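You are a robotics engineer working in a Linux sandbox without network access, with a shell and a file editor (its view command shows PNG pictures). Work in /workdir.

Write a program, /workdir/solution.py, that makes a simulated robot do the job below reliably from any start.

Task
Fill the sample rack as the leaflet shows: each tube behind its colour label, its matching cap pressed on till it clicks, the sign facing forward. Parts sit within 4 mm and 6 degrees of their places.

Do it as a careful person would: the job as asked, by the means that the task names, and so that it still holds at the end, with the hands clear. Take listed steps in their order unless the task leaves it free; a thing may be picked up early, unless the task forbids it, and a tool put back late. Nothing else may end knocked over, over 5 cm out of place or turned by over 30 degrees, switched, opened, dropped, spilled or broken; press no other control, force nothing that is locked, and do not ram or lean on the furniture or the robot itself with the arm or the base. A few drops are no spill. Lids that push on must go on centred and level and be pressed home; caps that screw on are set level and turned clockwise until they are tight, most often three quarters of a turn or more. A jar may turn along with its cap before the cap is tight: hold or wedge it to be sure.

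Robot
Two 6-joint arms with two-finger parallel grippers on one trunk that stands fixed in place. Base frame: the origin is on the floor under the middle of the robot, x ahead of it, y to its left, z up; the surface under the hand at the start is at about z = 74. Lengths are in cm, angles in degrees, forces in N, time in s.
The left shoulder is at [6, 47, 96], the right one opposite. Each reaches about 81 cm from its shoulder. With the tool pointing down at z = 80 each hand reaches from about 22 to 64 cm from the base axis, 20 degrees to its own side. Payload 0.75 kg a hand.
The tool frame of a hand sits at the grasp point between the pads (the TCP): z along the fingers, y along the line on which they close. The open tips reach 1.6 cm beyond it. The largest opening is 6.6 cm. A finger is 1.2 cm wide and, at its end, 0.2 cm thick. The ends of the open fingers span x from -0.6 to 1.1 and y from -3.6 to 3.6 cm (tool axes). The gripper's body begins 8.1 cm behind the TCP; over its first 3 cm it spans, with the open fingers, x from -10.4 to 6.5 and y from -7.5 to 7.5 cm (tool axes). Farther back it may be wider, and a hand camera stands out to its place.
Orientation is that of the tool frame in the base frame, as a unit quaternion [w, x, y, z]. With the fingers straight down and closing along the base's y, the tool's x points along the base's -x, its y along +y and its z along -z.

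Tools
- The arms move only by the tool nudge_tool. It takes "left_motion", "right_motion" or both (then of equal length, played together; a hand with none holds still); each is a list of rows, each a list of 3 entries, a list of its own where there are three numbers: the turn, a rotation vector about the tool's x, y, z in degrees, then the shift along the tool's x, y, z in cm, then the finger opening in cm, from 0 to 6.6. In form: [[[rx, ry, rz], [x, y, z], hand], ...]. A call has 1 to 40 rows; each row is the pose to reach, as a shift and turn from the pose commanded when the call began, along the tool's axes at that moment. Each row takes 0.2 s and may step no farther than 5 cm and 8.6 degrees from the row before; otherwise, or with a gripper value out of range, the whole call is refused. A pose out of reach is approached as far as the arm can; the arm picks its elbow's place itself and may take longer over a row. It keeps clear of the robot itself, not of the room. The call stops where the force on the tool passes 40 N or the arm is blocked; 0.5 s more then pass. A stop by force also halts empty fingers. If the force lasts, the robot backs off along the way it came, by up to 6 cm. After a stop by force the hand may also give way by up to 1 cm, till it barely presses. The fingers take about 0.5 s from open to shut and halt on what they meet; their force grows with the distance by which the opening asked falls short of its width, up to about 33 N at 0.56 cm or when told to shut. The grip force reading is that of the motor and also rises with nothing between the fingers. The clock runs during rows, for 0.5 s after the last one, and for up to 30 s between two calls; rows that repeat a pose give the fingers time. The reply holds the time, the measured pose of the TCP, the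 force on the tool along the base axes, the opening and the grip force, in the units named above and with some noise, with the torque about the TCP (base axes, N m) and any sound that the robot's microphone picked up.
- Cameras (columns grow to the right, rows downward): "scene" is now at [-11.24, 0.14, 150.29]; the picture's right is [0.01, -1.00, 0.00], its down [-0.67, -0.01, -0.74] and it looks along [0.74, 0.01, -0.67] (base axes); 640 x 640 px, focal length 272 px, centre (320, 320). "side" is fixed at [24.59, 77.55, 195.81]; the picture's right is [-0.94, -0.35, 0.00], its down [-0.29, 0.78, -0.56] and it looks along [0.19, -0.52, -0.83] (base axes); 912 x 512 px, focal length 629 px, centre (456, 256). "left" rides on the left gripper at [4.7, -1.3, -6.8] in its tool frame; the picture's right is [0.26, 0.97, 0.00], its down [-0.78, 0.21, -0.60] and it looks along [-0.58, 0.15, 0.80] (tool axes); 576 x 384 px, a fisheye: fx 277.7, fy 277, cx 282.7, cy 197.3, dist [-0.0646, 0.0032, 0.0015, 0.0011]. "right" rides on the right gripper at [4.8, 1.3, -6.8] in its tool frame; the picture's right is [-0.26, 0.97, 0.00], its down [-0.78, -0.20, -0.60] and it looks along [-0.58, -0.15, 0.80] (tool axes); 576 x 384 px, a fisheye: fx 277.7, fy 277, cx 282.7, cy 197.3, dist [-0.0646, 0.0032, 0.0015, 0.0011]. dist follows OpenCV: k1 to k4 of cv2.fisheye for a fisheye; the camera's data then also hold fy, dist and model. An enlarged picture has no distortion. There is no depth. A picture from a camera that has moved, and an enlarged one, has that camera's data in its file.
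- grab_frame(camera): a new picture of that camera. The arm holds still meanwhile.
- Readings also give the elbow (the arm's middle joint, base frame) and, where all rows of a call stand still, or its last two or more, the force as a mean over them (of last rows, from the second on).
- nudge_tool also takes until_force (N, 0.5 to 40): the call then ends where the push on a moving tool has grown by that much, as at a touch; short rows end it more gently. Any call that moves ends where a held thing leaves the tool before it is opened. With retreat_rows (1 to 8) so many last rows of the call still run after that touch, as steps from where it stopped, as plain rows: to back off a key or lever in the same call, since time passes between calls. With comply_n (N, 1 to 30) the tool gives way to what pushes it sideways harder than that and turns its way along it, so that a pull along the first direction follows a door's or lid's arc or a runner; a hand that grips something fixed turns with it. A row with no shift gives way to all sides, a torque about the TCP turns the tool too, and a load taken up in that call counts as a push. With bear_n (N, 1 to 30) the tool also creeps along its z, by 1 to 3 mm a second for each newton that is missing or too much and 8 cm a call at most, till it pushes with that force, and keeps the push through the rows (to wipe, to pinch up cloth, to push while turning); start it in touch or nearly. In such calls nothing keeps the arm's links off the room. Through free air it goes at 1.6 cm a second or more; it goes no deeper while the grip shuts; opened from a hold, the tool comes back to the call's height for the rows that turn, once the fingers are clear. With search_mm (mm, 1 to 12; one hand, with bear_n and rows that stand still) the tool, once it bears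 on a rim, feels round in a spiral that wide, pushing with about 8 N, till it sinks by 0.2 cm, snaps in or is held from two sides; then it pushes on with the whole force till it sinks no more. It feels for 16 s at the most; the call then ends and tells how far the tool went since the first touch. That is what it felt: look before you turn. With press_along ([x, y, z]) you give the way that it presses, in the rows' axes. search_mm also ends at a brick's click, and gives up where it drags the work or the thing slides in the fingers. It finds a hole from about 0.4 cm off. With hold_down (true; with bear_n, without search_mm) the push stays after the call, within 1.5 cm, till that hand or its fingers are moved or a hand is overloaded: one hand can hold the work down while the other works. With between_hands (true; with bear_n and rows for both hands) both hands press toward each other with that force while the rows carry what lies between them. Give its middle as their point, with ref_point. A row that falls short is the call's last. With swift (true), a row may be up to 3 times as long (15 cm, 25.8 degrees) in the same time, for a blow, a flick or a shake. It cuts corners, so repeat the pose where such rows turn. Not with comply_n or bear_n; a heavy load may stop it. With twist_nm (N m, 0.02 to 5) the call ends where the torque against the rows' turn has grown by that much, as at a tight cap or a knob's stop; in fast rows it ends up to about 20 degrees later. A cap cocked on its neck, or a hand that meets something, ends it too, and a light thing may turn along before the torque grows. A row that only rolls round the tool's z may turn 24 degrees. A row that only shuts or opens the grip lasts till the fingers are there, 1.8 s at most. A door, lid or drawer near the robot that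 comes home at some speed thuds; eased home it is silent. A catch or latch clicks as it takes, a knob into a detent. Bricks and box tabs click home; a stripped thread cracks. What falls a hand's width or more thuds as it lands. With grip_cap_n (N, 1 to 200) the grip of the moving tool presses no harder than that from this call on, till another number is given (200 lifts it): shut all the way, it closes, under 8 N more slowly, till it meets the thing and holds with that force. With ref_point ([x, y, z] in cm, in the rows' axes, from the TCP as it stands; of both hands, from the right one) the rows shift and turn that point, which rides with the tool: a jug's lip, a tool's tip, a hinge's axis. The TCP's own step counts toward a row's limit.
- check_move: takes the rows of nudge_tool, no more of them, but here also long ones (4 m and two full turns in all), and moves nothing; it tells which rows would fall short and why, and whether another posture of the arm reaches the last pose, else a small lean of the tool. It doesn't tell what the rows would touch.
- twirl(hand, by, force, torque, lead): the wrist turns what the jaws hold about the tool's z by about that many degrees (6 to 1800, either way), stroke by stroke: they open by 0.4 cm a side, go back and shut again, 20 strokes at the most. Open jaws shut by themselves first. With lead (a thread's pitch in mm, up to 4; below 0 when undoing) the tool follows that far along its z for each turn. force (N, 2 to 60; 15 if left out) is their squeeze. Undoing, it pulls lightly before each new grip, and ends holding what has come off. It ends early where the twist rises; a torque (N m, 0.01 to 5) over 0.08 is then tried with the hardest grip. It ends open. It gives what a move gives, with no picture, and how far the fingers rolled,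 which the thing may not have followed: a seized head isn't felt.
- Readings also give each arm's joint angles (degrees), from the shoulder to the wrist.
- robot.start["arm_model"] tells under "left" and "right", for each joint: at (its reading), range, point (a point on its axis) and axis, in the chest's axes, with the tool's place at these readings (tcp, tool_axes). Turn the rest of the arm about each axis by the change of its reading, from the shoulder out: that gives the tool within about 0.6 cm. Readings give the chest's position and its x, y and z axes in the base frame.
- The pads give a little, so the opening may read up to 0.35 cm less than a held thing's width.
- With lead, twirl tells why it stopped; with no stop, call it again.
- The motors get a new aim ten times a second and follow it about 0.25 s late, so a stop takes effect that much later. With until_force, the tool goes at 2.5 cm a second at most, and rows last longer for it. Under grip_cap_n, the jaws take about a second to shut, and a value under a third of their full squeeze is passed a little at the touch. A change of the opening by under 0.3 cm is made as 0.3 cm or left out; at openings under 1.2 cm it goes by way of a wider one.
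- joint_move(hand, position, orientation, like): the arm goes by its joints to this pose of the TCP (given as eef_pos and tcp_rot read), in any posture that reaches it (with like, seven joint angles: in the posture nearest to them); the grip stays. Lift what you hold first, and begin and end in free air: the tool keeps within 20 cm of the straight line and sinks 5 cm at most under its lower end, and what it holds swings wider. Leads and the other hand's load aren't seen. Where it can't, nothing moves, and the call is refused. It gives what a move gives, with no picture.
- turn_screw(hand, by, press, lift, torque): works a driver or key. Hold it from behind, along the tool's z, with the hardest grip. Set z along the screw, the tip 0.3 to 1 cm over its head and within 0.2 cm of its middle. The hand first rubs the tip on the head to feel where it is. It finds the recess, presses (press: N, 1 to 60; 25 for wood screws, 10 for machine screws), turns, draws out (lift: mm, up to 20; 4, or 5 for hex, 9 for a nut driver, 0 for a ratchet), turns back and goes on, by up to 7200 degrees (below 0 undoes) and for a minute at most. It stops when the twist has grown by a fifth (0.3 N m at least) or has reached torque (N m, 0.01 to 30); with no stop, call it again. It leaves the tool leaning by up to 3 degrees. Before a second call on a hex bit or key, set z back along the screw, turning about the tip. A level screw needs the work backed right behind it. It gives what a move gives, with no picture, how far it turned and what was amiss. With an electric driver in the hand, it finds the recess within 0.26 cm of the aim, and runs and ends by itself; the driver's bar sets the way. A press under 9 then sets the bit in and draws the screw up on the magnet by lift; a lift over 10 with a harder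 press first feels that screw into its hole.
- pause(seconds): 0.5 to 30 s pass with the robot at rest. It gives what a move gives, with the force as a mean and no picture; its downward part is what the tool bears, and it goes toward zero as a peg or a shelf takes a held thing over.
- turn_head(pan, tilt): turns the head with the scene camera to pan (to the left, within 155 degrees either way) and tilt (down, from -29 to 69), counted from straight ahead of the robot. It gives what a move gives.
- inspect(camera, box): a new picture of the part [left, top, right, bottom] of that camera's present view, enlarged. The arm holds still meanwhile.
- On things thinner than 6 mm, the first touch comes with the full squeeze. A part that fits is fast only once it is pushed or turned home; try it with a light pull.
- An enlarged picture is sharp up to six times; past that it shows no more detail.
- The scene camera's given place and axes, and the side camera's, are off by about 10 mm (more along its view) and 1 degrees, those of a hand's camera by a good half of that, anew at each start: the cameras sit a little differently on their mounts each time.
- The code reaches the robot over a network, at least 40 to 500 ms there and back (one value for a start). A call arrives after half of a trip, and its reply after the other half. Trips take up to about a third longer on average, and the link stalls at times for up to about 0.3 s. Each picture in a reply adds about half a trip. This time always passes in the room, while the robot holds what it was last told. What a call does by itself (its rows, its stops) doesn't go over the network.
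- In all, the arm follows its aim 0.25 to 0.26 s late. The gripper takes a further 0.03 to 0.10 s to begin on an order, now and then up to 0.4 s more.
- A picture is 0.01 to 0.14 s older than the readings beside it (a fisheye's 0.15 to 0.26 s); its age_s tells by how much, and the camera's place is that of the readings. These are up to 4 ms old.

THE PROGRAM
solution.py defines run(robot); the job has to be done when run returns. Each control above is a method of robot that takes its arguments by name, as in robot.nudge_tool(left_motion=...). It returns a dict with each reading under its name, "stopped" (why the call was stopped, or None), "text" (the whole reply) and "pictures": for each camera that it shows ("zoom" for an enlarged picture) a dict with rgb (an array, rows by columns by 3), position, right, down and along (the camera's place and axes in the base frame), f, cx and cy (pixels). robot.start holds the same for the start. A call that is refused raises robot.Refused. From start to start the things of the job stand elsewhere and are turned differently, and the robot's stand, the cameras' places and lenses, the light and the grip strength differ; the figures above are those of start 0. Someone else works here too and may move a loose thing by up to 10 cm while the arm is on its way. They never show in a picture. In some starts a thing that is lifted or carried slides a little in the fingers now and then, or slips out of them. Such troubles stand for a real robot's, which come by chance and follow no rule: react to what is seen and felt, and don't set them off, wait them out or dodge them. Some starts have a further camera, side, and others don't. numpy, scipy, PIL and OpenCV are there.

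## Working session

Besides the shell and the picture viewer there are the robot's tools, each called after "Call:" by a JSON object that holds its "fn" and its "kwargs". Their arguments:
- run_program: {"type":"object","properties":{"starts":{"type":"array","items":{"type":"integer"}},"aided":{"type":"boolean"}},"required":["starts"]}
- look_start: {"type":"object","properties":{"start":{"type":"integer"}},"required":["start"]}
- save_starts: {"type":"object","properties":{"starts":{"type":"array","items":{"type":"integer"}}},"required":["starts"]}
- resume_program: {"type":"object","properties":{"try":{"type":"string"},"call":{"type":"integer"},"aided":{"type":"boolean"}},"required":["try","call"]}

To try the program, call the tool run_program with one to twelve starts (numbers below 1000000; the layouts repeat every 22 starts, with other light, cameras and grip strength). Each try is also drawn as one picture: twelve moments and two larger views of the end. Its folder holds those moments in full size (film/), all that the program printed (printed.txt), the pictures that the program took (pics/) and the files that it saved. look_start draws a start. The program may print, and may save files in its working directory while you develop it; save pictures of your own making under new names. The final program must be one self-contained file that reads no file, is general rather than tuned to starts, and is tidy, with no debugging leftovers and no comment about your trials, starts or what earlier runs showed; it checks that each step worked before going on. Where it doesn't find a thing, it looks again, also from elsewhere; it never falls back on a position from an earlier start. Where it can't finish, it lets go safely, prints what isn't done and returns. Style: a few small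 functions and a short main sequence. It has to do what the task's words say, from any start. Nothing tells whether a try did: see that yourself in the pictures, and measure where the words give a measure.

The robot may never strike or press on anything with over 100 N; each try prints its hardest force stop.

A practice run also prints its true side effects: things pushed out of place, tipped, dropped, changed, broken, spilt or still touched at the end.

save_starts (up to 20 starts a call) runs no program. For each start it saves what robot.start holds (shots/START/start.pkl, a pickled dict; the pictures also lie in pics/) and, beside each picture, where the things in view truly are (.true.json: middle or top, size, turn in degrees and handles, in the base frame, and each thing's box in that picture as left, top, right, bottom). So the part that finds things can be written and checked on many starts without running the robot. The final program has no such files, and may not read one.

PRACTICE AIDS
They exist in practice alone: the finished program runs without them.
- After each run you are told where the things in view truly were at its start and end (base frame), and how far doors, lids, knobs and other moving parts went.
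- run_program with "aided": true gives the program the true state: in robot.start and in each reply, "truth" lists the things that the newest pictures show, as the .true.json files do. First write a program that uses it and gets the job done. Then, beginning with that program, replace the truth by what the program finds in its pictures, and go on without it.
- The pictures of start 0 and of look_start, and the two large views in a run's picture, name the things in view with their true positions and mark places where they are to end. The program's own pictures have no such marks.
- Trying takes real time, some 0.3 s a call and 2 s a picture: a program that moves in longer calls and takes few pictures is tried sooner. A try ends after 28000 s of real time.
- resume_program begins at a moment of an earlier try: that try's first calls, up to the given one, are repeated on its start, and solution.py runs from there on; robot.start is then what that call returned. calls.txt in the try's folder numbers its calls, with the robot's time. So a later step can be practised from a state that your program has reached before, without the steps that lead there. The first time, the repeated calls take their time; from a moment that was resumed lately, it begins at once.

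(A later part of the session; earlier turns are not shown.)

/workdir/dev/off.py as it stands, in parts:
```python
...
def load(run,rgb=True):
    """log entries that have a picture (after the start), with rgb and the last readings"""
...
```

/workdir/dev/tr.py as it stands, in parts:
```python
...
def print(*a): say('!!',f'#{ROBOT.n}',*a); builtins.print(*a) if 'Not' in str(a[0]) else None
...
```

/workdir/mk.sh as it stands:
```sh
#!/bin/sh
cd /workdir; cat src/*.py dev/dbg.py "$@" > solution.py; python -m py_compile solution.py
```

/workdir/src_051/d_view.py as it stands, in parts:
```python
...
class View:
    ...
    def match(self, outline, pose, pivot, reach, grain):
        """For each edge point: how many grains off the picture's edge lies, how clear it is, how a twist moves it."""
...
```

```bash
cd /workdir && grep -n -B7 -A3 'held thing le' runs/0*/out.txt | grep -B7 -A3 '!!' | cut -c1-230 | head -30; for r in 037_start48 038_start51 050_start85; do echo; grep -B4 -A3 'has slid' runs/$r/out.txt | cut -c1-200 | head -9; done; cat slides.py | head -20
```

```text
runs/048_start78/out.txt-305-#694 tip [-0.10 0.11 -0.28] [-2.9, 1.3, -6.4] w 3.19 [71.2, 19.3, 79.6] -129.0 23  
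runs/048_start78/out.txt-306-#695 tip [0.03 0.08 0.06] [-14.3, 6.7, 1.8] w 1.8 [70.4, 19.9, 79.6] -129.0 34  
runs/048_start78/out.txt-307-#696 tip [-0.10 0.22 -0.07] [-21.6, 8.9, 2.4] w 0.4 [70.1, 20.2, 79.6] -129.0 30  
runs/048_start78/out.txt-308-#697 tip [-0.27 0.04 -0.53] [22.7, -9.7, -5.0] w 0.4 [68.9, 20.9, 81.2] -129.0 29  
runs/048_start78/out.txt-309-#702 sign [41.96 33.87 84.30] yaw -89.9 lean 0.3 sup 0.88 [42.7, 33.0, 84.4] -91.0 0
runs/048_start78/out.txt-310-#704 stood [0.04 0.09 -0.10] [0.9, -1.3, 7.5] w 0.4 [42.7, 33.2, 78.8] -91.0 0  
runs/048_start78/out.txt-311-#708 regrip [-0.01 0.04 -0.03] [2.6, -0.2, 5.3] w 0.4 [42.7, 33.2, 78.7] -91.0 0  
runs/048_start78/out.txt:312:!! #711 the left arm stopped in row 6 (left hand): the held thing left the tool; the commanded pose is now the measured one
runs/048_start78/out.txt-313-#716 == place_sign play [0.18 -0.08 -0.09 0.27] [0.36 -0.17 -0.10 0.22]
runs/048_start78/out.txt-314-!! #752 could not find the sign
runs/048_start78/out.txt-315-#755 == place_sign play [0.31 0.18 -0.17 0.22] [0.38 -0.29 -0.06 0.13]

#701 hold r red tube tilt 31 w 2.54 fit [0.83 0.04 -0.94] sup 0.70 gain 6.1 true-mine [0.35 -0.29 0.05] tilt 1 vs 1
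#701 rack [36.19 -1.93 74.05] yaw -88.4 lean 0.3 sup 0.94
#703 hold r red tube tilt 25 w 2.54 fit [-4.86 0.01 -2.25] sup 0.65 gain 6.3 true-mine [0.23 -0.33 1.41] tilt 0 vs 5
#703 rack [36.08 -1.69 74.09] yaw -88.3 lean 0.5 sup 0.90
!! #703 the red tube has slid in the fingers
#710 hold r red tube tilt 31 w 2.54 fit [1.01 -0.01 -0.84] sup 0.86 gain 6.7 true-mine [0.43 -0.02 0.16] tilt 5 vs 6
#716 == add_part red tube play [0.47 -0.14 -0.15 -0.05] [0.23 -0.08 -0.11 0.31]
#720 survey 3 rack [36.31 -1.71] -88.3 true [36.80 -1.90] -88

#277 hold r purple tube tilt 19 w 2.54 fit [-2.79 -0.04 -1.96] sup 0.61 gain 6.9 true-mine [-0.28 0.21 0.01] tilt 2 vs 3
#277 rack [35.82 -1.34 73.90] yaw -84.0 lean 0.1 sup 0.92
#279 hold r purple tube tilt 19 w 2.54 fit [-2.79 -0.04 -1.96] sup 0.61 gain 6.6 true-mine [-0.25 0.17 0.10] tilt 1 vs 0
#279 rack [35.75 -1.40 73.95] yaw -84.0 lean 0.1 sup 0.93
!! #279 the purple tube has slid in the fingers
#286 hold r purple tube tilt 19 w 2.54 fit [-2.58 -0.10 -1.94] sup 0.80 gain 7.3 true-mine [-0.09 0.09 0.03] tilt 1 vs 0
#292 == add_part purple tube play [0.27 0.70 -0.51 0.24] [0.16 0.12 -0.08 0.08]
#296 survey 3 rack [35.76 -1.27] -83.9 true [35.50 -1.20] -84

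#231 hold r pink tube tilt 14 w 2.53 fit [-8.46 0.02 -2.21] sup 0.55 gain 3.5 true-mine [-0.44 -0.48 0.29] tilt 0 vs 0
#231 rack [36.24 -1.54 74.06] yaw -89.1 lean 0.2 sup 0.89
#233 hold r pink tube tilt 6 w 2.53 fit [-8.26 0.02 -2.15] sup 0.60 gain 4.8 true-mine [-0.51 -0.49 2.52] tilt 0 vs 8
#233 rack [36.21 -1.58 74.05] yaw -89.2 lean 0.0 sup 0.88
!! #233 the pink tube has slid in the fingers
#240 hold r pink tube tilt 14 w 2.53 fit [-2.19 -0.04 -0.58] sup 0.88 gain 1.1 true-mine [-0.57 -0.58 -0.06] tilt 7 vs 8
#246 == add_part pink tube play [0.27 -0.24 -0.07 0.18] [0.09 0.26 -0.14 0.10]
#250 survey 3 rack [36.35 -1.51] -89.1 true [36.20 -2.10] -89
--
import pickle,glob,sys,numpy as np
from scipy.spatial.transform import Rotation as Ro
np.set_printoptions(precision=1,suppress=True)
tot=0; runs=0; withs=0; signs=0
for f in sorted(sum([glob.glob(f'runs/{r}_start*/log.pkl') for r in sys.argv[1:]],[])):
    try: log=pickle.load(open(f,'rb'))
    except Exception: continue
    runs+=1; held={}; ev=[]
    for e in log:
        if 'left_eef_pos' not in e: continue
        T={t['name']:t for t in e.get('truth',[])}
        for s in('left','right'):
            p=np.array(e[s+'_eef_pos']); q=e[s+'_tcp_rot']; R=Ro.from_quat([*q[1:],q[0]]).as_matrix(); w=e[s+'_gripper_width']; g=e[s+'_grip_force']
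            h=held.get(s)
            if h and 'left the tool' in (e.get('stopped') or '') and s+' hand' in e['stopped']: ev.append(f"#{e['n']} {h['name']} OUT age {e['n']-h['n0']}")
            if g>15 and w>0.2:
                if not h:
                    c=[(np.linalg.norm(np.array(t['centre'])-p),n) for n,t in T.items() if n!='sample rack']
                    if c and min(c)[0]<6 and (('cap' in min(c)[1])==(w>2.8)): h=held[s]=dict(name=min(c)[1],rel=None,n0=e['n'],t0=e['time_s']); tot+=1; signs+='sign' in h['name']
                if h and h['name'] in T:
```

```bash
cd /workdir && ./mk.sh dev/tr.py
```

```text
(no output)
```

Call:
{"fn": "run_program", "kwargs": {"starts": [99,100,101,102,103,104,105,106,107,108,109,110], "aided": true}}

```text
start 99: the program ran to its end; ended at 1179 s after 802 calls; force stops 0; side effects: none; picture: runs/052_start99/film.png
truly, at the start (base frame, cm): sample rack middle [56.2, -1.5, 79.9], turned -92.0 degrees; black button tube middle [63.2, 43.3, 78.8], turned -76.0 degrees; red button tube middle [57.3, -20.4, 78.8], turned -95.0 degrees; blue button tube middle [52.6, 26.6, 78.8], turned -88.0 degrees; yellow button tube middle [58.3, -33.3, 78.8], turned -83.0 degrees; green button tube middle [52.1, 37.8, 78.8], turned -121.0 degrees; pink button tube middle [54.6, -37.8, 78.8], turned -3.0 degrees; orange button tube middle [55.8, 21.9, 78.8], turned -104.0 degrees; purple button tube middle [51.7, -27.4, 78.8], turned -110.0 degrees; header sign middle [62.0, 29.5, 79.2], turned -89.0 degrees; black tube cap middle [33.2, -18.6, 75.0], turned 107.0 degrees; red tube cap middle [40.1, 32.4, 75.0], turned -48.0 degrees; blue tube cap middle [35.3, -39.5, 75.0], turned -145.0 degrees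; yellow tube cap middle [41.5, 17.8, 75.0], turned -104.0 degrees; green tube cap middle [39.6, -16.2, 75.0], turned 67.0 degrees; pink tube cap middle [34.8, 23.6, 75.0], turned 131.0 degrees
truly, at the end (base frame, cm): sample rack middle [35.5, -1.0, 79.9], turned -87.0 degrees; black button tube middle [30.4, 10.0, 79.8], turned -28.0 degrees; red button tube middle [30.7, 3.5, 79.8], turned -98.0 degrees; blue button tube middle [31.0, -3.0, 79.8], turned -76.0 degrees; yellow button tube middle [31.4, -9.4, 79.8], turned -63.0 degrees; green button tube middle [36.8, 7.2, 83.0], turned -115.0 degrees; pink button tube middle [37.2, 0.6, 83.0], turned 16.0 degrees; orange button tube middle [37.6, -5.8, 83.0], turned -83.0 degrees; purple button tube middle [38.1, -12.4, 83.0], turned -97.0 degrees; header sign middle [41.7, -0.6, 88.7], turned -87.0 degrees; black tube cap middle [30.4, 10.0, 84.4], turned 177.0 degrees; red tube cap middle [30.7, 3.5, 84.4], turned -29.0 degrees; blue tube cap middle [31.0, -3.0, 84.4], turned -145.0 degrees; yellow tube cap middle [31.4, -9.4, 84.4], turned -165.0 degrees; green tube cap middle [36.8, 7.2, 87.6], turned 126.0 degrees; pink tube cap middle [37.2, 0.6, 87.6], turned 70.0 degrees

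start 100: the program ran to its end; ended at 1259 s after 792 calls; force stops 0; side effects: none; picture: runs/052_start100/film.png
truly, at the start (base frame, cm): sample rack middle [58.6, -10.9, 79.9], turned -90.0 degrees; black button tube middle [40.2, 22.6, 78.8], turned -100.0 degrees; red button tube middle [43.1, -24.6, 78.8], turned -67.0 degrees; blue button tube middle [62.1, 12.1, 78.8], turned -111.0 degrees; yellow button tube middle [61.0, -41.5, 78.8], turned -122.0 degrees; green button tube middle [59.8, 20.3, 78.8], turned -96.0 degrees; pink button tube middle [54.1, -52.6, 78.8], turned -63.0 degrees; orange button tube middle [53.4, 9.8, 78.8], turned -111.0 degrees; purple button tube middle [64.3, -32.0, 78.8], turned -56.0 degrees; header sign middle [72.8, 17.9, 79.2], turned -129.0 degrees; black tube cap middle [32.8, -25.1, 75.0], turned 143.0 degrees; red tube cap middle [51.6, 26.6, 75.0], turned -4.0 degrees; blue tube cap middle [33.9, -38.3, 75.0], turned 146.0 degrees; yellow tube cap middle [47.2, 4.5, 75.0], turned -56.0 degrees; green tube cap middle [40.6, -30.2, 75.0], turned 57.0 degrees; pink tube cap middle [38.9, 8.5, 75.0], turned -179.0 degrees
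truly, at the end (base frame, cm): sample rack middle [36.3, -2.1, 79.9], turned -90.0 degrees; black button tube middle [31.8, 9.3, 79.8], turned -75.0 degrees; red button tube middle [31.7, 2.8, 79.8], turned -11.0 degrees; blue button tube middle [31.8, -3.6, 79.8], turned -79.0 degrees; yellow button tube middle [31.7, -10.2, 79.8], turned -100.0 degrees; green button tube middle [38.2, 6.1, 83.0], turned -78.0 degrees; pink button tube middle [38.1, -0.5, 83.0], turned -33.0 degrees; orange button tube middle [38.1, -7.0, 83.0], turned 174.0 degrees; purple button tube middle [38.1, -13.5, 83.0], turned -53.0 degrees; header sign middle [42.6, -2.0, 88.7], turned -90.0 degrees; black tube cap middle [31.8, 9.3, 84.4], turned 85.0 degrees; red tube cap middle [31.7, 2.8, 84.4], turned 16.0 degrees; blue tube cap middle [31.8, -3.6, 84.4], turned -124.0 degrees; yellow tube cap middle [31.7, -10.2, 84.4], turned -71.0 degrees; green tube cap middle [38.2, 6.1, 87.6], turned 28.0 degrees; pink tube cap middle [38.1, -0.5, 87.6], turned -139.0 degrees

start 101: the program ran to its end; ended at 1411 s after 848 calls; force stops 0; side effects: none; picture: runs/052_start101/film.png
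truly, at the start (base frame, cm): sample rack middle [50.9, -0.6, 79.9], turned 155.0 degrees; black button tube middle [61.9, 42.3, 78.8], turned -117.0 degrees; red button tube middle [58.4, -23.6, 78.8], turned -122.0 degrees; blue button tube middle [61.2, 17.0, 78.8], turned 106.0 degrees; yellow button tube middle [58.5, -31.4, 78.8], turned 101.0 degrees; green button tube middle [57.9, 31.1, 78.8], turned -90.0 degrees; pink button tube middle [50.9, -34.8, 78.8], turned -73.0 degrees; orange button tube middle [51.5, 21.2, 78.8], turned -117.0 degrees; purple button tube middle [52.7, -18.0, 78.8], turned -107.0 degrees; header sign middle [66.7, 30.9, 79.2], turned -88.0 degrees; black tube cap middle [39.6, -27.7, 75.0], turned 120.0 degrees; red tube cap middle [35.1, 32.9, 75.0], turned -34.0 degrees; blue tube cap middle [41.6, -39.6, 75.0], turned -151.0 degrees; yellow tube cap middle [38.0, 18.9, 75.0], turned -30.0 degrees; green tube cap middle [51.4, -24.0, 75.0], turned 93.0 degrees; pink tube cap middle [47.2, 33.0, 75.0], turned -24.0 degrees
truly, at the end (base frame, cm): sample rack middle [36.6, -1.3, 79.9], turned -92.0 degrees; black button tube middle [32.5, 10.2, 79.8], turned -124.0 degrees; red button tube middle [32.4, 3.7, 79.8], turned -148.0 degrees; blue button tube middle [32.1, -2.7, 79.8], turned 122.0 degrees; yellow button tube middle [31.8, -9.2, 79.8], turned 105.0 degrees; green button tube middle [38.8, 6.8, 83.0], turned -78.0 degrees; pink button tube middle [38.5, 0.3, 83.0], turned -80.0 degrees; orange button tube middle [38.4, -6.2, 83.0], turned -77.0 degrees; purple button tube middle [38.3, -12.7, 83.0], turned -125.0 degrees; header sign middle [43.0, -1.4, 88.7], turned -92.0 degrees; black tube cap middle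 [32.5, 10.2, 84.4], turned 70.0 degrees; red tube cap middle [32.4, 3.7, 84.4], turned -14.0 degrees; blue tube cap middle [32.1, -2.7, 84.4], turned 168.0 degrees; yellow tube cap middle [31.8, -9.2, 84.4], turned -41.0 degrees; green tube cap middle [38.8, 6.8, 87.6], turned 124.0 degrees; pink tube cap middle [38.5, 0.3, 87.6], turned -103.0 degrees

start 102: the program ran to its end; ended at 1139 s after 727 calls; force stops 0; side effects: none; picture: runs/052_start102/film.png
truly, at the start (base frame, cm): sample rack middle [56.5, -0.7, 79.9], turned -100.0 degrees; black button tube middle [58.0, 44.9, 78.8], turned -177.0 degrees; red button tube middle [63.5, -24.3, 78.8], turned -66.0 degrees; blue button tube middle [53.7, 27.9, 78.8], turned -55.0 degrees; yellow button tube middle [58.2, -31.6, 78.8], turned -67.0 degrees; green button tube middle [52.5, 34.2, 78.8], turned -79.0 degrees; pink button tube middle [58.1, -40.6, 78.8], turned -115.0 degrees; orange button tube middle [42.8, 12.5, 78.8], turned -70.0 degrees; purple button tube middle [41.1, -13.3, 78.8], turned -119.0 degrees; header sign middle [63.6, 32.8, 79.2], turned -65.0 degrees; black tube cap middle [55.4, -25.2, 75.0], turned 118.0 degrees; red tube cap middle [36.2, 28.8, 75.0], turned 15.0 degrees; blue tube cap middle [34.8, -40.1, 75.0], turned -155.0 degrees; yellow tube cap middle [42.2, 20.6, 75.0], turned -88.0 degrees; green tube cap middle [47.8, -20.9, 75.0], turned 66.0 degrees; pink tube cap middle [46.7, 30.3, 75.0], turned -63.0 degrees
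truly, at the end (base frame, cm): sample rack middle [35.8, -2.1, 79.9], turned -90.0 degrees; black button tube middle [31.4, 9.2, 79.8], turned -157.0 degrees; red button tube middle [31.4, 2.8, 79.8], turned -57.0 degrees; blue button tube middle [31.3, -3.7, 79.8], turned -53.0 degrees; yellow button tube middle [31.2, -10.3, 79.8], turned -57.0 degrees; green button tube middle [37.7, 6.0, 83.0], turned -55.0 degrees; pink button tube middle [37.7, -0.5, 83.0], turned -95.0 degrees; orange button tube middle [37.6, -7.0, 83.0], turned -151.0 degrees; purple button tube middle [37.8, -13.6, 83.0], turned -128.0 degrees; header sign middle [42.2, -2.1, 88.7], turned -90.0 degrees; black tube cap middle [31.4, 9.2, 84.4], turned 146.0 degrees; red tube cap middle [31.4, 2.8, 84.4], turned 45.0 degrees; blue tube cap middle [31.3, -3.7, 84.4], turned 144.0 degrees; yellow tube cap middle [31.2, -10.3, 84.4], turned -70.0 degrees; green tube cap middle [37.7, 6.0, 87.6], turned 59.0 degrees; pink tube cap middle [37.7, -0.5, 87.6], turned -93.0 degrees

start 103: the program ran to its end; ended at 1221 s after 800 calls; force stops 0; side effects: none; picture: runs/052_start103/film.png
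truly, at the start (base frame, cm): sample rack middle [58.9, 8.9, 79.9], turned -93.0 degrees; black button tube middle [39.2, 44.2, 78.8], turned -23.0 degrees; red button tube middle [56.9, -9.7, 78.8], turned -82.0 degrees; blue button tube middle [57.8, 38.0, 78.8], turned -92.0 degrees; yellow button tube middle [63.1, -23.8, 78.8], turned -114.0 degrees; green button tube middle [51.6, 40.1, 78.8], turned -116.0 degrees; pink button tube middle [57.5, -22.8, 78.8], turned 14.0 degrees; orange button tube middle [59.5, 28.8, 78.8], turned -53.0 degrees; purple button tube middle [51.4, -11.7, 78.8], turned -54.0 degrees; header sign middle [70.5, 40.6, 79.2], turned -82.0 degrees; black tube cap middle [36.7, -16.5, 75.0], turned 118.0 degrees; red tube cap middle [52.0, 46.1, 75.0], turned 17.0 degrees; blue tube cap middle [42.7, -33.9, 75.0], turned 159.0 degrees; yellow tube cap middle [42.9, 29.2, 75.0], turned -87.0 degrees; green tube cap middle [32.2, 1.8, 75.0], turned 97.0 degrees; pink tube cap middle [41.7, 37.1, 75.0], turned -132.0 degrees
truly, at the end (base frame, cm): sample rack middle [35.7, -2.1, 79.9], turned -90.0 degrees; black button tube middle [31.2, 9.2, 79.8], turned -4.0 degrees; red button tube middle [31.0, 2.7, 79.8], turned -101.0 degrees; blue button tube middle [31.2, -3.7, 79.8], turned -96.0 degrees; yellow button tube middle [31.1, -10.3, 79.8], turned -101.0 degrees; green button tube middle [37.5, 6.1, 83.0], turned -110.0 degrees; pink button tube middle [37.5, -0.5, 83.0], turned 13.0 degrees; orange button tube middle [37.5, -7.0, 83.0], turned -65.0 degrees; purple button tube middle [37.7, -13.6, 83.0], turned -73.0 degrees; header sign middle [41.9, -2.0, 88.7], turned -90.0 degrees; black tube cap middle [31.2, 9.2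, 84.4], turned 129.0 degrees; red tube cap middle [31.0, 2.7, 84.4], turned 17.0 degrees; blue tube cap middle [31.2, -3.7, 84.4], turned -138.0 degrees; yellow tube cap middle [31.1, -10.3, 84.4], turned -177.0 degrees; green tube cap middle [37.5, 6.1, 87.6], turned 59.0 degrees; pink tube cap middle [37.5, -0.5, 87.6], turned 104.0 degrees

start 104: the program ran to its end; ended at 1314 s after 802 calls; force stops 0; side effects: none; picture: runs/052_start104/film.png
truly, at the start (base frame, cm): sample rack middle [55.0, -5.9, 79.9], turned 5.0 degrees; black button tube middle [51.1, 41.9, 78.8], turned 155.0 degrees; red button tube middle [59.2, -23.5, 78.8], turned -122.0 degrees; blue button tube middle [37.6, 19.1, 78.8], turned 133.0 degrees; yellow button tube middle [62.1, -29.4, 78.8], turned -95.0 degrees; green button tube middle [55.8, 30.7, 78.8], turned -114.0 degrees; pink button tube middle [63.9, -37.9, 78.8], turned -80.0 degrees; orange button tube middle [44.4, 13.7, 78.8], turned -92.0 degrees; purple button tube middle [64.6, -22.2, 78.8], turned -104.0 degrees; header sign middle [75.6, 18.1, 79.2], turned -103.0 degrees; black tube cap middle [51.8, -26.4, 75.0], turned 95.0 degrees; red tube cap middle [55.2, 20.0, 75.0], turned 28.0 degrees; blue tube cap middle [32.6, -28.8, 75.0], turned 152.0 degrees; yellow tube cap middle [56.1, 8.8, 75.0], turned -127.0 degrees; green tube cap middle [33.0, -12.2, 75.0], turned 56.0 degrees; pink tube cap middle [36.7, 24.3, 75.0], turned -88.0 degrees
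truly, at the end (base frame, cm): sample rack middle [35.1, -2.5, 79.9], turned -93.0 degrees; black button tube middle [31.2, 9.1, 79.8], turned 158.0 degrees; red button tube middle [30.8, 2.6, 79.8], turned -81.0 degrees; blue button tube middle [30.5, -4.0, 79.8], turned 166.0 degrees; yellow button tube middle [30.1, -10.4, 79.8], turned -95.0 degrees; green button tube middle [37.3, 5.6, 83.0], turned -105.0 degrees; pink button tube middle [37.0, -1.0, 83.0], turned -83.0 degrees; orange button tube middle [36.8, -7.4, 83.0], turned -147.0 degrees; purple button tube middle [36.4, -14.1, 83.0], turned -127.0 degrees; header sign middle [41.4, -3.0, 88.7], turned -93.0 degrees; black tube cap middle [31.2, 9.1, 84.4], turned 85.0 degrees; red tube cap middle [30.8, 2.6, 84.4], turned -2.0 degrees; blue tube cap middle [30.5, -4.0, 84.4], turned 103.0 degrees; yellow tube cap middle [30.1, -10.4, 84.4], turned 125.0 degrees; green tube cap middle [37.3, 5.6, 87.6], turned 136.0 degrees; pink tube cap middle [37.0, -1.0, 87.6], turned -163.0 degrees

start 105: the program ran to its end; ended at 1365 s after 862 calls; force stops 0; side effects: none; picture: runs/052_start105/film.png
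truly, at the start (base frame, cm): sample rack middle [58.6, -10.2, 79.9], turned -87.0 degrees; black button tube middle [64.3, 28.5, 78.8], turned -153.0 degrees; red button tube middle [56.1, -29.7, 78.8], turned -88.0 degrees; blue button tube middle [63.0, 9.7, 78.8], turned 66.0 degrees; yellow button tube middle [64.8, -35.7, 78.8], turned -64.0 degrees; green button tube middle [59.1, 18.6, 78.8], turned -75.0 degrees; pink button tube middle [55.7, -44.9, 78.8], turned -98.0 degrees; orange button tube middle [53.1, 13.0, 78.8], turned 40.0 degrees; purple button tube middle [56.4, -38.8, 78.8], turned -123.0 degrees; header sign middle [74.6, 16.9, 79.2], turned -102.0 degrees; black tube cap middle [36.4, -34.2, 75.0], turned 108.0 degrees; red tube cap middle [36.9, 22.9, 75.0], turned -31.0 degrees; blue tube cap middle [32.9, -47.4, 75.0], turned -172.0 degrees; yellow tube cap middle [39.9, 7.1, 75.0], turned -74.0 degrees; green tube cap middle [43.9, -21.0, 75.0], turned 94.0 degrees; pink tube cap middle [44.6, 15.4, 75.0], turned -43.0 degrees
truly, at the end (base frame, cm): sample rack middle [35.3, -1.0, 79.9], turned -83.0 degrees; black button tube middle [29.5, 9.7, 79.8], turned -140.0 degrees; red button tube middle [30.2, 3.3, 79.8], turned -73.0 degrees; blue button tube middle [31.0, -3.2, 79.8], turned 104.0 degrees; yellow button tube middle [31.7, -9.6, 79.8], turned -46.0 degrees; green button tube middle [36.1, 7.4, 83.0], turned -49.0 degrees; pink button tube middle [36.9, 0.8, 83.0], turned -94.0 degrees; orange button tube middle [37.7, -5.6, 83.0], turned 92.0 degrees; purple button tube middle [38.6, -12.1, 83.0], turned -108.0 degrees; header sign middle [41.5, -0.1, 88.7], turned -83.0 degrees; black tube cap middle [29.5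, 9.7, 84.4], turned -157.0 degrees; red tube cap middle [30.2, 3.3, 84.4], turned 8.0 degrees; blue tube cap middle [31.0, -3.2, 84.4], turned 134.0 degrees; yellow tube cap middle [31.7, -9.6, 84.4], turned 49.0 degrees; green tube cap middle [36.1, 7.4, 87.6], turned 25.0 degrees; pink tube cap middle [36.9, 0.8, 87.6], turned -64.0 degrees

start 106: the program ran to its end; ended at 1360 s after 928 calls; force stops 0; side effects: none; picture: runs/052_start106/film.png
truly, at the start (base frame, cm): sample rack middle [63.7, -10.8, 79.9], turned -79.0 degrees; black button tube middle [60.2, 25.2, 78.8], turned -97.0 degrees; red button tube middle [47.3, -21.5, 78.8], turned -85.0 degrees; blue button tube middle [45.0, 5.3, 78.8], turned -113.0 degrees; yellow button tube middle [64.0, -34.6, 78.8], turned -88.0 degrees; green button tube middle [58.7, 10.5, 78.8], turned -110.0 degrees; pink button tube middle [53.8, -49.6, 78.8], turned -116.0 degrees; orange button tube middle [50.5, -1.6, 78.8], turned -71.0 degrees; purple button tube middle [64.5, -39.7, 78.8], turned -128.0 degrees; header sign middle [70.4, 20.1, 79.2], turned -126.0 degrees; black tube cap middle [39.9, -28.8, 75.0], turned 73.0 degrees; red tube cap middle [52.7, 11.5, 75.0], turned 51.0 degrees; blue tube cap middle [55.8, -37.4, 75.0], turned 178.0 degrees; yellow tube cap middle [36.7, 4.6, 75.0], turned -66.0 degrees; green tube cap middle [49.8, -34.8, 75.0], turned 41.0 degrees; pink tube cap middle [33.3, 11.4, 75.0], turned -90.0 degrees
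truly, at the end (base frame, cm): sample rack middle [36.5, -2.2, 79.9], turned -89.0 degrees; black button tube middle [31.7, 9.1, 79.8], turned -83.0 degrees; red button tube middle [31.9, 2.6, 79.8], turned -55.0 degrees; blue button tube middle [32.0, -4.0, 79.8], turned -54.0 degrees; yellow button tube middle [32.1, -10.4, 79.8], turned -71.0 degrees; green button tube middle [38.2, 6.0, 83.0], turned -91.0 degrees; pink button tube middle [38.3, -0.6, 83.0], turned -67.0 degrees; orange button tube middle [38.5, -7.1, 83.0], turned -174.0 degrees; purple button tube middle [38.6, -13.6, 83.0], turned -167.0 degrees; header sign middle [42.8, -2.0, 88.7], turned -89.0 degrees; black tube cap middle [31.7, 9.1, 84.4], turned 24.0 degrees; red tube cap middle [31.9, 2.6, 84.4], turned 12.0 degrees; blue tube cap middle [32.0, -4.0, 84.4], turned -165.0 degrees; yellow tube cap middle [32.1, -10.4, 84.4], turned 166.0 degrees; green tube cap middle [38.2, 6.0, 87.6], turned 122.0 degrees; pink tube cap middle [38.3, -0.6, 87.6], turned -100.0 degrees

start 107: the program ran to its end; ended at 1593 s after 955 calls; force stops 0; side effects: none; picture: runs/052_start107/film.png
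truly, at the start (base frame, cm): sample rack middle [53.7, -1.3, 79.9], turned -88.0 degrees; black button tube middle [65.3, 37.8, 78.8], turned -74.0 degrees; red button tube middle [42.0, -13.3, 78.8], turned -108.0 degrees; blue button tube middle [49.9, 26.4, 78.8], turned -68.0 degrees; yellow button tube middle [52.6, -32.8, 78.8], turned 135.0 degrees; green button tube middle [62.2, 24.7, 78.8], turned -76.0 degrees; pink button tube middle [59.1, -35.6, 78.8], turned -93.0 degrees; orange button tube middle [66.2, 11.0, 78.8], turned -108.0 degrees; purple button tube middle [54.2, -20.8, 78.8], turned -60.0 degrees; header sign middle [74.3, 30.1, 79.2], turned -118.0 degrees; black tube cap middle [41.1, -27.8, 75.0], turned 75.0 degrees; red tube cap middle [34.8, 32.7, 75.0], turned -13.0 degrees; blue tube cap middle [53.7, -43.8, 75.0], turned 167.0 degrees; yellow tube cap middle [35.1, 10.4, 75.0], turned -120.0 degrees; green tube cap middle [45.1, -21.6, 75.0], turned 68.0 degrees; pink tube cap middle [45.9, 18.6, 75.0], turned -166.0 degrees
truly, at the end (base frame, cm): sample rack middle [36.7, -1.8, 79.9], turned -90.0 degrees; black button tube middle [32.2, 9.4, 79.8], turned -78.0 degrees; red button tube middle [32.1, 2.9, 79.8], turned 147.0 degrees; blue button tube middle [32.2, -3.4, 79.8], turned -47.0 degrees; yellow button tube middle [32.2, -10.0, 79.8], turned 159.0 degrees; green button tube middle [38.5, 6.4, 83.0], turned -67.0 degrees; pink button tube middle [38.5, -0.2, 83.0], turned -78.0 degrees; orange button tube middle [38.5, -6.6, 83.0], turned -79.0 degrees; purple button tube middle [38.7, -13.2, 83.0], turned -76.0 degrees; header sign middle [43.0, -1.8, 88.7], turned -90.0 degrees; black tube cap middle [32.2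, 9.4, 84.4], turned 25.0 degrees; red tube cap middle [32.1, 2.9, 84.4], turned 16.0 degrees; blue tube cap middle [32.2, -3.4, 84.4], turned -164.0 degrees; yellow tube cap middle [32.2, -10.0, 84.4], turned -81.0 degrees; green tube cap middle [38.5, 6.4, 87.6], turned 7.0 degrees; pink tube cap middle [38.5, -0.2, 87.6], turned -146.0 degrees

start 108: the program ran to its end; ended at 1551 s after 934 calls; force stops 1, the hardest at 40 N; side effects: none; picture: runs/052_start108/film.png
truly, at the start (base frame, cm): sample rack middle [56.1, 3.0, 79.9], turned 5.0 degrees; black button tube middle [56.5, 43.9, 78.8], turned -61.0 degrees; red button tube middle [60.2, -16.8, 78.8], turned -83.0 degrees; blue button tube middle [39.6, 21.4, 78.8], turned -134.0 degrees; yellow button tube middle [59.2, -27.3, 78.8], turned -120.0 degrees; green button tube middle [51.1, 33.7, 78.8], turned 44.0 degrees; pink button tube middle [56.1, -33.8, 78.8], turned -91.0 degrees; orange button tube middle [46.9, 15.1, 78.8], turned -107.0 degrees; purple button tube middle [51.9, -17.6, 78.8], turned 116.0 degrees; header sign middle [61.2, 26.1, 79.2], turned -75.0 degrees; black tube cap middle [34.9, -16.2, 75.0], turned 84.0 degrees; red tube cap middle [51.3, 25.8, 75.0], turned 0.0 degrees; blue tube cap middle [34.9, -40.6, 75.0], turned 168.0 degrees; yellow tube cap middle [36.3, 11.1, 75.0], turned -125.0 degrees; green tube cap middle [41.9, -22.9, 75.0], turned 104.0 degrees; pink tube cap middle [39.0, 28.5, 75.0], turned -64.0 degrees
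truly, at the end (base frame, cm): sample rack middle [36.2, -0.3, 79.9], turned -90.0 degrees; black button tube middle [31.7, 11.1, 79.8], turned -62.0 degrees; red button tube middle [31.6, 4.6, 79.8], turned -80.0 degrees; blue button tube middle [31.7, -1.8, 79.8], turned -101.0 degrees; yellow button tube middle [31.7, -8.4, 79.8], turned -109.0 degrees; green button tube middle [38.1, 7.8, 83.0], turned 66.0 degrees; pink button tube middle [38.0, 1.3, 83.0], turned -70.0 degrees; orange button tube middle [38.0, -5.1, 83.0], turned -55.0 degrees; purple button tube middle [38.2, -11.7, 83.0], turned 103.0 degrees; header sign middle [42.5, -0.1, 88.7], turned -90.0 degrees; black tube cap middle [31.7, 11.1, 84.4], turned -178.0 degrees; red tube cap middle [31.6, 4.6, 84.4], turned 18.0 degrees; blue tube cap middle [31.7, -1.8, 84.4], turned 106.0 degrees; yellow tube cap middle [31.7, -8.4, 84.4], turned -164.0 degrees; green tube cap middle [38.1, 7.8, 87.6], turned 13.0 degrees; pink tube cap middle [38.0, 1.3, 87.6], turned -34.0 degrees

start 109: the program ran to its end; ended at 1447 s after 972 calls; force stops 0; side effects: none; picture: runs/052_start109/film.png
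truly, at the start (base frame, cm): sample rack middle [57.6, 9.7, 79.9], turned -85.0 degrees; black button tube middle [53.2, 51.2, 78.8], turned -83.0 degrees; red button tube middle [61.3, -15.3, 78.8], turned -61.0 degrees; blue button tube middle [51.2, 37.9, 78.8], turned -59.0 degrees; yellow button tube middle [64.1, -27.5, 78.8], turned -77.0 degrees; green button tube middle [53.5, 43.2, 78.8], turned -92.0 degrees; pink button tube middle [64.0, -21.5, 78.8], turned -115.0 degrees; orange button tube middle [42.2, 24.0, 78.8], turned 123.0 degrees; purple button tube middle [40.4, -4.1, 78.8], turned -93.0 degrees; header sign middle [62.8, 39.8, 79.2], turned -112.0 degrees; black tube cap middle [33.0, -10.1, 75.0], turned 134.0 degrees; red tube cap middle [36.0, 36.0, 75.0], turned 61.0 degrees; blue tube cap middle [48.8, -34.6, 75.0], turned 170.0 degrees; yellow tube cap middle [51.8, 31.7, 75.0], turned -17.0 degrees; green tube cap middle [44.0, -14.8, 75.0], turned 53.0 degrees; pink tube cap middle [42.6, 35.5, 75.0], turned -47.0 degrees
truly, at the end (base frame, cm): sample rack middle [36.2, -0.6, 79.9], turned -91.0 degrees; black button tube middle [32.0, 11.0, 79.8], turned -89.0 degrees; red button tube middle [31.9, 4.4, 79.8], turned -65.0 degrees; blue button tube middle [31.6, -2.1, 79.8], turned -57.0 degrees; yellow button tube middle [31.4, -8.6, 79.8], turned -64.0 degrees; green button tube middle [38.4, 7.5, 83.0], turned -147.0 degrees; pink button tube middle [38.1, 1.0, 83.0], turned -155.0 degrees; orange button tube middle [37.9, -5.5, 83.0], turned 111.0 degrees; purple button tube middle [37.9, -12.1, 83.0], turned -150.0 degrees; header sign middle [42.4, -0.6, 88.7], turned -91.0 degrees; black tube cap middle [32.0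, 11.0, 84.4], turned 144.0 degrees; red tube cap middle [31.9, 4.4, 84.4], turned 69.0 degrees; blue tube cap middle [31.6, -2.1, 84.4], turned 163.0 degrees; yellow tube cap middle [31.4, -8.6, 84.4], turned -97.0 degrees; green tube cap middle [38.4, 7.5, 87.6], turned 24.0 degrees; pink tube cap middle [38.1, 1.0, 87.6], turned -121.0 degrees

start 110: the program ran to its end; ended at 1490 s after 882 calls; force stops 0; side effects: none; picture: runs/052_start110/film.png
truly, at the start (base frame, cm): sample rack middle [62.8, 12.1, 79.9], turned -89.0 degrees; black button tube middle [54.6, 50.3, 78.8], turned -45.0 degrees; red button tube middle [58.9, -15.2, 78.8], turned -67.0 degrees; blue button tube middle [43.3, 25.5, 78.8], turned -112.0 degrees; yellow button tube middle [61.2, -24.4, 78.8], turned -121.0 degrees; green button tube middle [61.0, 32.2, 78.8], turned -62.0 degrees; pink button tube middle [50.3, -30.8, 78.8], turned -87.0 degrees; orange button tube middle [50.6, 18.1, 78.8], turned -106.0 degrees; purple button tube middle [51.7, -20.2, 78.8], turned -67.0 degrees; header sign middle [69.6, 41.2, 79.2], turned -59.0 degrees; black tube cap middle [33.7, -10.8, 75.0], turned 140.0 degrees; red tube cap middle [53.0, 39.3, 75.0], turned -5.0 degrees; blue tube cap middle [54.1, -36.6, 75.0], turned -163.0 degrees; yellow tube cap middle [49.8, 28.9, 75.0], turned -116.0 degrees; green tube cap middle [44.4, -10.3, 75.0], turned -124.0 degrees; pink tube cap middle [37.5, 32.1, 75.0], turned -45.0 degrees
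truly, at the end (base frame, cm): sample rack middle [35.7, -1.3, 79.9], turned -94.0 degrees; black button tube middle [31.9, 10.4, 79.8], turned -62.0 degrees; red button tube middle [31.5, 3.8, 79.8], turned -82.0 degrees; blue button tube middle [31.1, -2.6, 79.8], turned -83.0 degrees; yellow button tube middle [30.6, -9.1, 79.8], turned -122.0 degrees; green button tube middle [38.2, 6.7, 83.0], turned -71.0 degrees; pink button tube middle [37.6, 0.2, 83.0], turned -59.0 degrees; orange button tube middle [37.2, -6.3, 83.0], turned -115.0 degrees; purple button tube middle [36.9, -12.8, 83.0], turned -83.0 degrees; header sign middle [42.0, -1.6, 88.7], turned -94.0 degrees; black tube cap middle [31.9, 10.4, 84.4], turned 77.0 degrees; red tube cap middle [31.5, 3.8, 84.4], turned 6.0 degrees; blue tube cap middle [31.1, -2.6, 84.4], turned -152.0 degrees; yellow tube cap middle [30.6, -9.1, 84.4], turned -135.0 degrees; green tube cap middle [38.2, 6.7, 87.6], turned -114.0 degrees; pink tube cap middle [37.6, 0.2, 87.6], turned -6.0 degrees
```

```bash
cd /workdir; cp -r src src_052; grep -H '^!!\|Error' runs/052*/out.txt | grep -v 'is filled' | cut -c10-120; grep -c 'is filled' runs/052*/out.txt | grep -v ':1'; python - <<'E'
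import pickle,glob
for f in sorted(glob.glob('/workdir/runs/052*/log.pkl')):
  for e in pickle.load(open(f,'rb')):
    if e.get('stopped'): print(f[18:26],e['n'],e['stopped'][:100])
E
grep -c ' in ' runs/052*/out.txt | cut -c10-
```

```text
start100/out.txt:!! #368 the orange cap has been moved
start100/out.txt:!! #549 the blue tube is not where it was
start101/out.txt:!! #54 the hands have seen too little of the rack
start105/out.txt:!! #52 the hands have seen too little of the rack
start107/out.txt:!! #57 the hands have seen too little of the rack
start107/out.txt:!! #576 the orange cap does not go home
start108/out.txt:!! #157 the black cap has been moved
start109/out.txt:!! #58 the hands have seen too little of the rack
start109/out.txt:!! #500 the green cap does not go home
start110/out.txt:!! #61 the hands have seen too little of the rack
start99/out.txt:!! #688 the yellow cap has been moved
start106 271 stopped in row 3 (right hand): the arm was blocked (hand on something outside); the commanded pose i
start108 294 stopped in row 3 (right hand): the force on the tool passed its limit at 40 N (the readings are from
start109 238 stopped in row 3 (left hand): the arm was blocked (hand on something outside); the commanded pose is
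start100/out.txt:17
start101/out.txt:18
start102/out.txt:17
start103/out.txt:17
start104/out.txt:17
start105/out.txt:20
start106/out.txt:19
start107/out.txt:21
start108/out.txt:19
start109/out.txt:23
start110/out.txt:17
start99/out.txt:18
```

```bash
cd /workdir && w(){ awk -v a=$2 -v b=$3 '{n=substr($1,2)+0} n>=a && n<=b' runs/052_start$1/out.txt | grep -v ' rack \[.*lean' | cut -c1-150; echo; }; w 106 262 279; w 108 284 301; w 109 228 246; w 107 535 578; w 109 460 502
```

```text
#265 pin r tilt 16 [0.32 0.11 0.33] [-8.8, -10.3, 3.5] [47.4, -8.4, 79.9] -98.0 0 
#266 pin r tilt 16 [0.69 -0.19 -0.03] [9.8, 7.7, 3.9] [47.4, -8.4, 79.9] -98.0 0 
#267 pin r tilt 16 [1.34 -0.83 -0.04] [19.8, 12.0, 0.2] [47.3, -8.4, 79.9] -97.0 0 
#268 pin r tilt 16 [1.00 -0.85 0.16] [16.0, -4.2, 4.3] [46.3, -8.0, 79.9] -96.0 0 
#269 pin r tilt 16 [1.19 -0.95 0.16] [19.6, -6.7, 6.1] [45.7, -7.6, 79.9] -96.0 0 
#270 pin r tilt 16 [2.10 -1.42 0.26] [30.6, -5.2, 6.2] [44.9, -7.1, 79.9] -96.0 0 
#271 pin r tilt 16 [3.76 -2.49 0.23] [-4.3, -6.0, 0.2] [44.9, -7.1, 79.9] -95.0 0 stopped in row 3 (right hand): the arm was blocked (hand on somethin
#278 track [0.09]
#278 search 1.0

#292 pin r tilt 0 [0.07 0.20 0.36] [1.3, 1.7, 4.8] [34.4, -10.0, 79.9] -84.0 0 
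#293 pin r tilt 0 [-0.10 -0.73 0.07] [-6.2, -12.7, 5.8] [34.4, -10.0, 79.9] -84.0 0 
#294 pin r tilt 0 [0.07 -1.32 0.06] [0.9, 3.1, -1.4] [34.5, -9.7, 79.9] -85.0 0 stopped in row 3 (right hand): the force on the tool passed its limit 
#299 track [0.26]
#299 search 0.9984301412872841
#301 survey 3 rack [34.81 -9.82] -84.8 true [34.50 -9.70] -85

#232 pin l tilt 24 [0.11 -0.10 0.28] [-12.7, 10.1, 4.7] [57.6, 9.7, 79.9] -85.0 0 
#233 pin l tilt 24 [0.86 0.28 0.16] [16.3, -10.4, 1.9] [57.6, 9.7, 79.9] -85.0 0 
#234 pin l tilt 24 [1.37 0.92 0.19] [24.5, -10.0, -0.2] [57.3, 9.7, 79.9] -86.0 0 
#235 pin l tilt 24 [0.60 0.92 0.17] [23.3, -3.4, 0.9] [55.8, 9.3, 79.9] -86.0 0 
#236 pin l tilt 24 [0.72 1.03 0.20] [25.4, 0.8, 1.1] [55.0, 8.9, 79.9] -85.0 0 
#237 pin l tilt 24 [1.41 1.48 0.31] [30.7, 1.8, 0.4] [54.0, 8.5, 79.9] -85.0 0 
#238 pin l tilt 24 [2.59 2.30 0.32] [-3.2, 2.8, -0.8] [53.5, 8.3, 79.9] -85.0 0 stopped in row 3 (left hand): the arm was blocked (hand on something o
#243 track [0.08]
#243 search 0.9952904238618524
#245 survey 3 rack [53.48 7.63] -85.4 true [53.50 8.30] -85

#535 press [0.16 0.06 0.22] lean 0  [-3.1, 4.0, 10.9]  
#536 press [0.18 0.12 0.18] lean 0  [-1.3, 0.8, 15.9]  
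#537 press [0.22 0.14 0.19] lean 0  [2.5, -6.0, 24.7]  
#538 press [0.13 0.02 0.06] lean 0  [-9.1, 11.1, 22.0]  
#539 press [0.20 0.06 0.02] lean 0  [3.8, -8.4, 36.6]  
#546 hold l orange cap tilt 22 w 2.99 fit [0.30 0.01 0.18] sup 0.53 gain 1.4 
#548 hold l orange cap tilt 22 w 2.99 fit [0.33 -0.02 0.17] sup 0.50 gain 1.5 
#550 hover [0.06 -0.57 2.08] lean 20  [1.8, -2.5, 3.9]  
#551 in [0.62 -0.24 1.10] lean 3  [0.4, -1.1, 15.3]  
#555 hold l orange cap tilt 22 w 2.98 fit [0.20 -0.01 0.17] sup 0.57 gain 1.5 
#557 hold l orange cap tilt 22 w 2.98 fit [0.29 -0.02 0.17] sup 0.57 gain 1.0 
#560 hover [-0.00 -0.55 2.31] lean 20  [-4.7, 11.5, 0.5]  
#561 in [0.49 -0.10 0.40] lean 2  [0.5, -3.2, 11.8]  
#562 press [0.28 -0.24 0.25] lean 0  [-6.7, 9.5, 13.7]  
#563 press [0.26 -0.21 0.21] lean 0  [-4.4, 2.9, 20.3]  
#564 press [0.22 -0.23 0.20] lean 0  [5.3, -10.6, 31.0]  
#568 press [0.34 -0.24 0.35] lean 0  [-3.7, 3.9, 4.8]  
#569 press [0.22 -0.15 0.27] lean 0  [7.1, -13.5, 14.4]  
#570 press [0.19 -0.12 0.31] lean 0  [-1.1, -2.3, 15.9]  
#571 press [0.09 -0.14 0.27] lean 0  [-4.0, 2.3, 20.2]  
#572 press [0.08 -0.14 0.22] lean 0  [-2.0, -1.2, 27.9]  
#573 press [0.16 -0.05 0.10] lean 0  [-2.8, -1.7, 33.0]  

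#460 hold r green cap tilt 22 w 3.06 fit [0.28 0.03 -0.03] sup 0.97 gain -0.0 true-mine [-0.03 0.96 0.11] tilt 0 vs 1
#464 hold r green cap tilt 22 w 3.06 fit [0.03 0.10 -0.12] sup 0.90 gain -0.0 true-mine [0.52 0.27 -0.05] tilt 1 vs 1
#466 hold r green cap tilt 22 w 3.06 fit [0.17 0.09 -0.10] sup 1.00 gain 0.0 true-mine [0.52 0.28 -0.14] tilt 1 vs 1
#469 hover [-0.03 -0.62 2.12] lean 20 true [-0.06 -0.84 1.91] tilt 19 [0.2, 0.2, 3.7]  
#470 in [0.54 0.32 1.25] lean 2 true [0.45 0.15 1.15] tilt 3 [9.7, 19.6, 8.7]  
#474 hold r green cap tilt 22 w 3.06 fit [0.04 0.03 -0.11] sup 0.90 gain -0.0 true-mine [0.58 0.24 -0.08] tilt 5 vs 1
#476 hold r green cap tilt 22 w 3.06 fit [0.00 0.04 -0.10] sup 0.81 gain 0.0 true-mine [0.59 0.27 -0.10] tilt 4 vs 1
#480 hover [0.09 -0.60 2.30] lean 20 true [0.45 -0.82 2.21] tilt 20 [10.1, 13.2, -2.1]  
#481 in [0.48 0.49 1.18] lean 2 true [0.82 0.33 1.05] tilt 7 [5.1, 12.6, 7.3]  
#485 hold r green cap tilt 22 w 3.06 fit [0.02 0.00 -0.10] sup 0.74 gain -0.1 true-mine [0.60 0.23 -0.08] tilt 9 vs 0
#487 hold r green cap tilt 22 w 3.04 fit [0.17 -0.01 -0.07] sup 0.71 gain 0.0 true-mine [0.56 0.30 -0.03] tilt 9 vs 0
#490 hover [0.00 -0.61 2.11] lean 20 true [-0.20 -0.83 2.01] tilt 22 [14.5, 19.0, -0.2]  
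#491 in [0.33 0.57 1.13] lean 2 true [0.04 0.33 1.05] tilt 3 [8.3, 17.8, 8.7]  
#495 hold r green cap tilt 22 w 3.0 fit [0.04 0.05 -0.03] sup 0.93 gain -0.0 true-mine [0.51 0.22 -0.08] tilt 1 vs 0
#497 hold r green cap tilt 22 w 3.0 fit [0.37 0.08 -0.02] sup 0.97 gain 0.0 true-mine [0.42 0.33 -0.06] tilt 1 vs 1
#499 hover [-0.06 -0.59 2.07] lean 20 true [0.08 -0.86 2.01] tilt 21 [4.5, 5.4, 4.6]  
#500 in [0.43 0.37 1.24] lean 3 true [0.47 0.29 1.15] tilt 2 [4.4, 11.8, 10.0]  
```

```bash
cd /workdir && cat > caps3.py <<'E'
import glob,re,sys,numpy as np,collections
rows=[]
for f in sorted(sum([glob.glob(f'runs/{r}*/out.txt') for r in sys.argv[1:]],[])):
    cur=None
    for l in open(f):
        m=re.match(r'#\d+ hold (\w) (\w+) (\w+) tilt (\d+)',l)
        if m: last=m.groups()
        if ' hover ' in l and 'lean' in l:
            cur=dict(run=f[5:-8],hand=last[0],col=last[1],kind=last[2],tilt=int(last[3]),n=l.split()[0],press=0,snap=False,hover=l); rows.append(cur)
        elif cur and ' in [' in l and 'lean' in l and 'inp' not in cur:
            cur['inp']=[float(x) for x in re.findall(r'\[([^\]]*)\]',l)[0].split()]; cur['snap']|='snap' in l
        elif cur and ' press ' in l: cur['press']+=1; cur['snap']|='snap' in l
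T=collections.defaultdict(list)
for r in rows:
    if 'inp' in r: T[r['kind'],r['col'],r['hand']].append(r)
for k in sorted(T):
    R=T[k]; P=np.array([r['inp'] for r in R]); ent=np.array([r['press']>0 or r['snap'] for r in R])
    print(*k,'n',len(R),'entered',ent.sum(),*(['snapped',sum(r['snap'] for r in R),'presses %.1f'%np.mean([r['press'] for r in R if r['press']] or [0])] if k[0]=='cap' else []),'x %.2f±%.2f'%(P[:,0].mean(),P[:,0].std()),'tilts',dict(collections.Counter(r['tilt']//4*4 for r in R)) if k[0]=='cap' else '')
E
python caps3.py 048 050 051 052
```

```text
cap black r n 38 entered 35 snapped 35 presses 3.6 x 0.27±0.14 tilts {20: 37, 28: 1}
cap blue r n 35 entered 35 snapped 35 presses 3.5 x 0.16±0.09 tilts {12: 28, 4: 4, 0: 2, 20: 1}
cap green r n 40 entered 36 snapped 36 presses 3.1 x 0.23±0.12 tilts {20: 40}
cap orange l n 40 entered 38 snapped 36 presses 2.3 x 0.25±0.12 tilts {20: 40}
cap pink l n 40 entered 36 snapped 36 presses 2.1 x 0.21±0.13 tilts {12: 30, 4: 8, 20: 2}
cap purple r n 36 entered 36 snapped 36 presses 1.4 x 0.24±0.09 tilts {12: 27, 4: 3, 20: 5, 0: 1}
cap red l n 35 entered 35 snapped 35 presses 2.7 x 0.11±0.11 tilts {4: 15, 12: 15, 20: 4, 0: 1}
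cap yellow l n 35 entered 35 snapped 35 presses 2.1 x 0.24±0.09 tilts {20: 35}
tube black l n 36 entered 36 x 0.02±0.09 tilts 
tube blue l n 37 entered 37 x 0.11±0.10 tilts 
tube green l n 37 entered 37 x 0.05±0.11 tilts 
tube orange l n 37 entered 34 x 0.10±0.24 tilts 
tube orange r n 2 entered 2 x 0.01±0.01 tilts 
tube pink r n 38 entered 36 x 0.10±0.20 tilts 
tube purple r n 36 entered 36 x 0.10±0.11 tilts 
tube red r n 37 entered 36 x 0.05±0.16 tilts 
tube yellow r n 37 entered 36 x 0.09±0.22 tilts 
```

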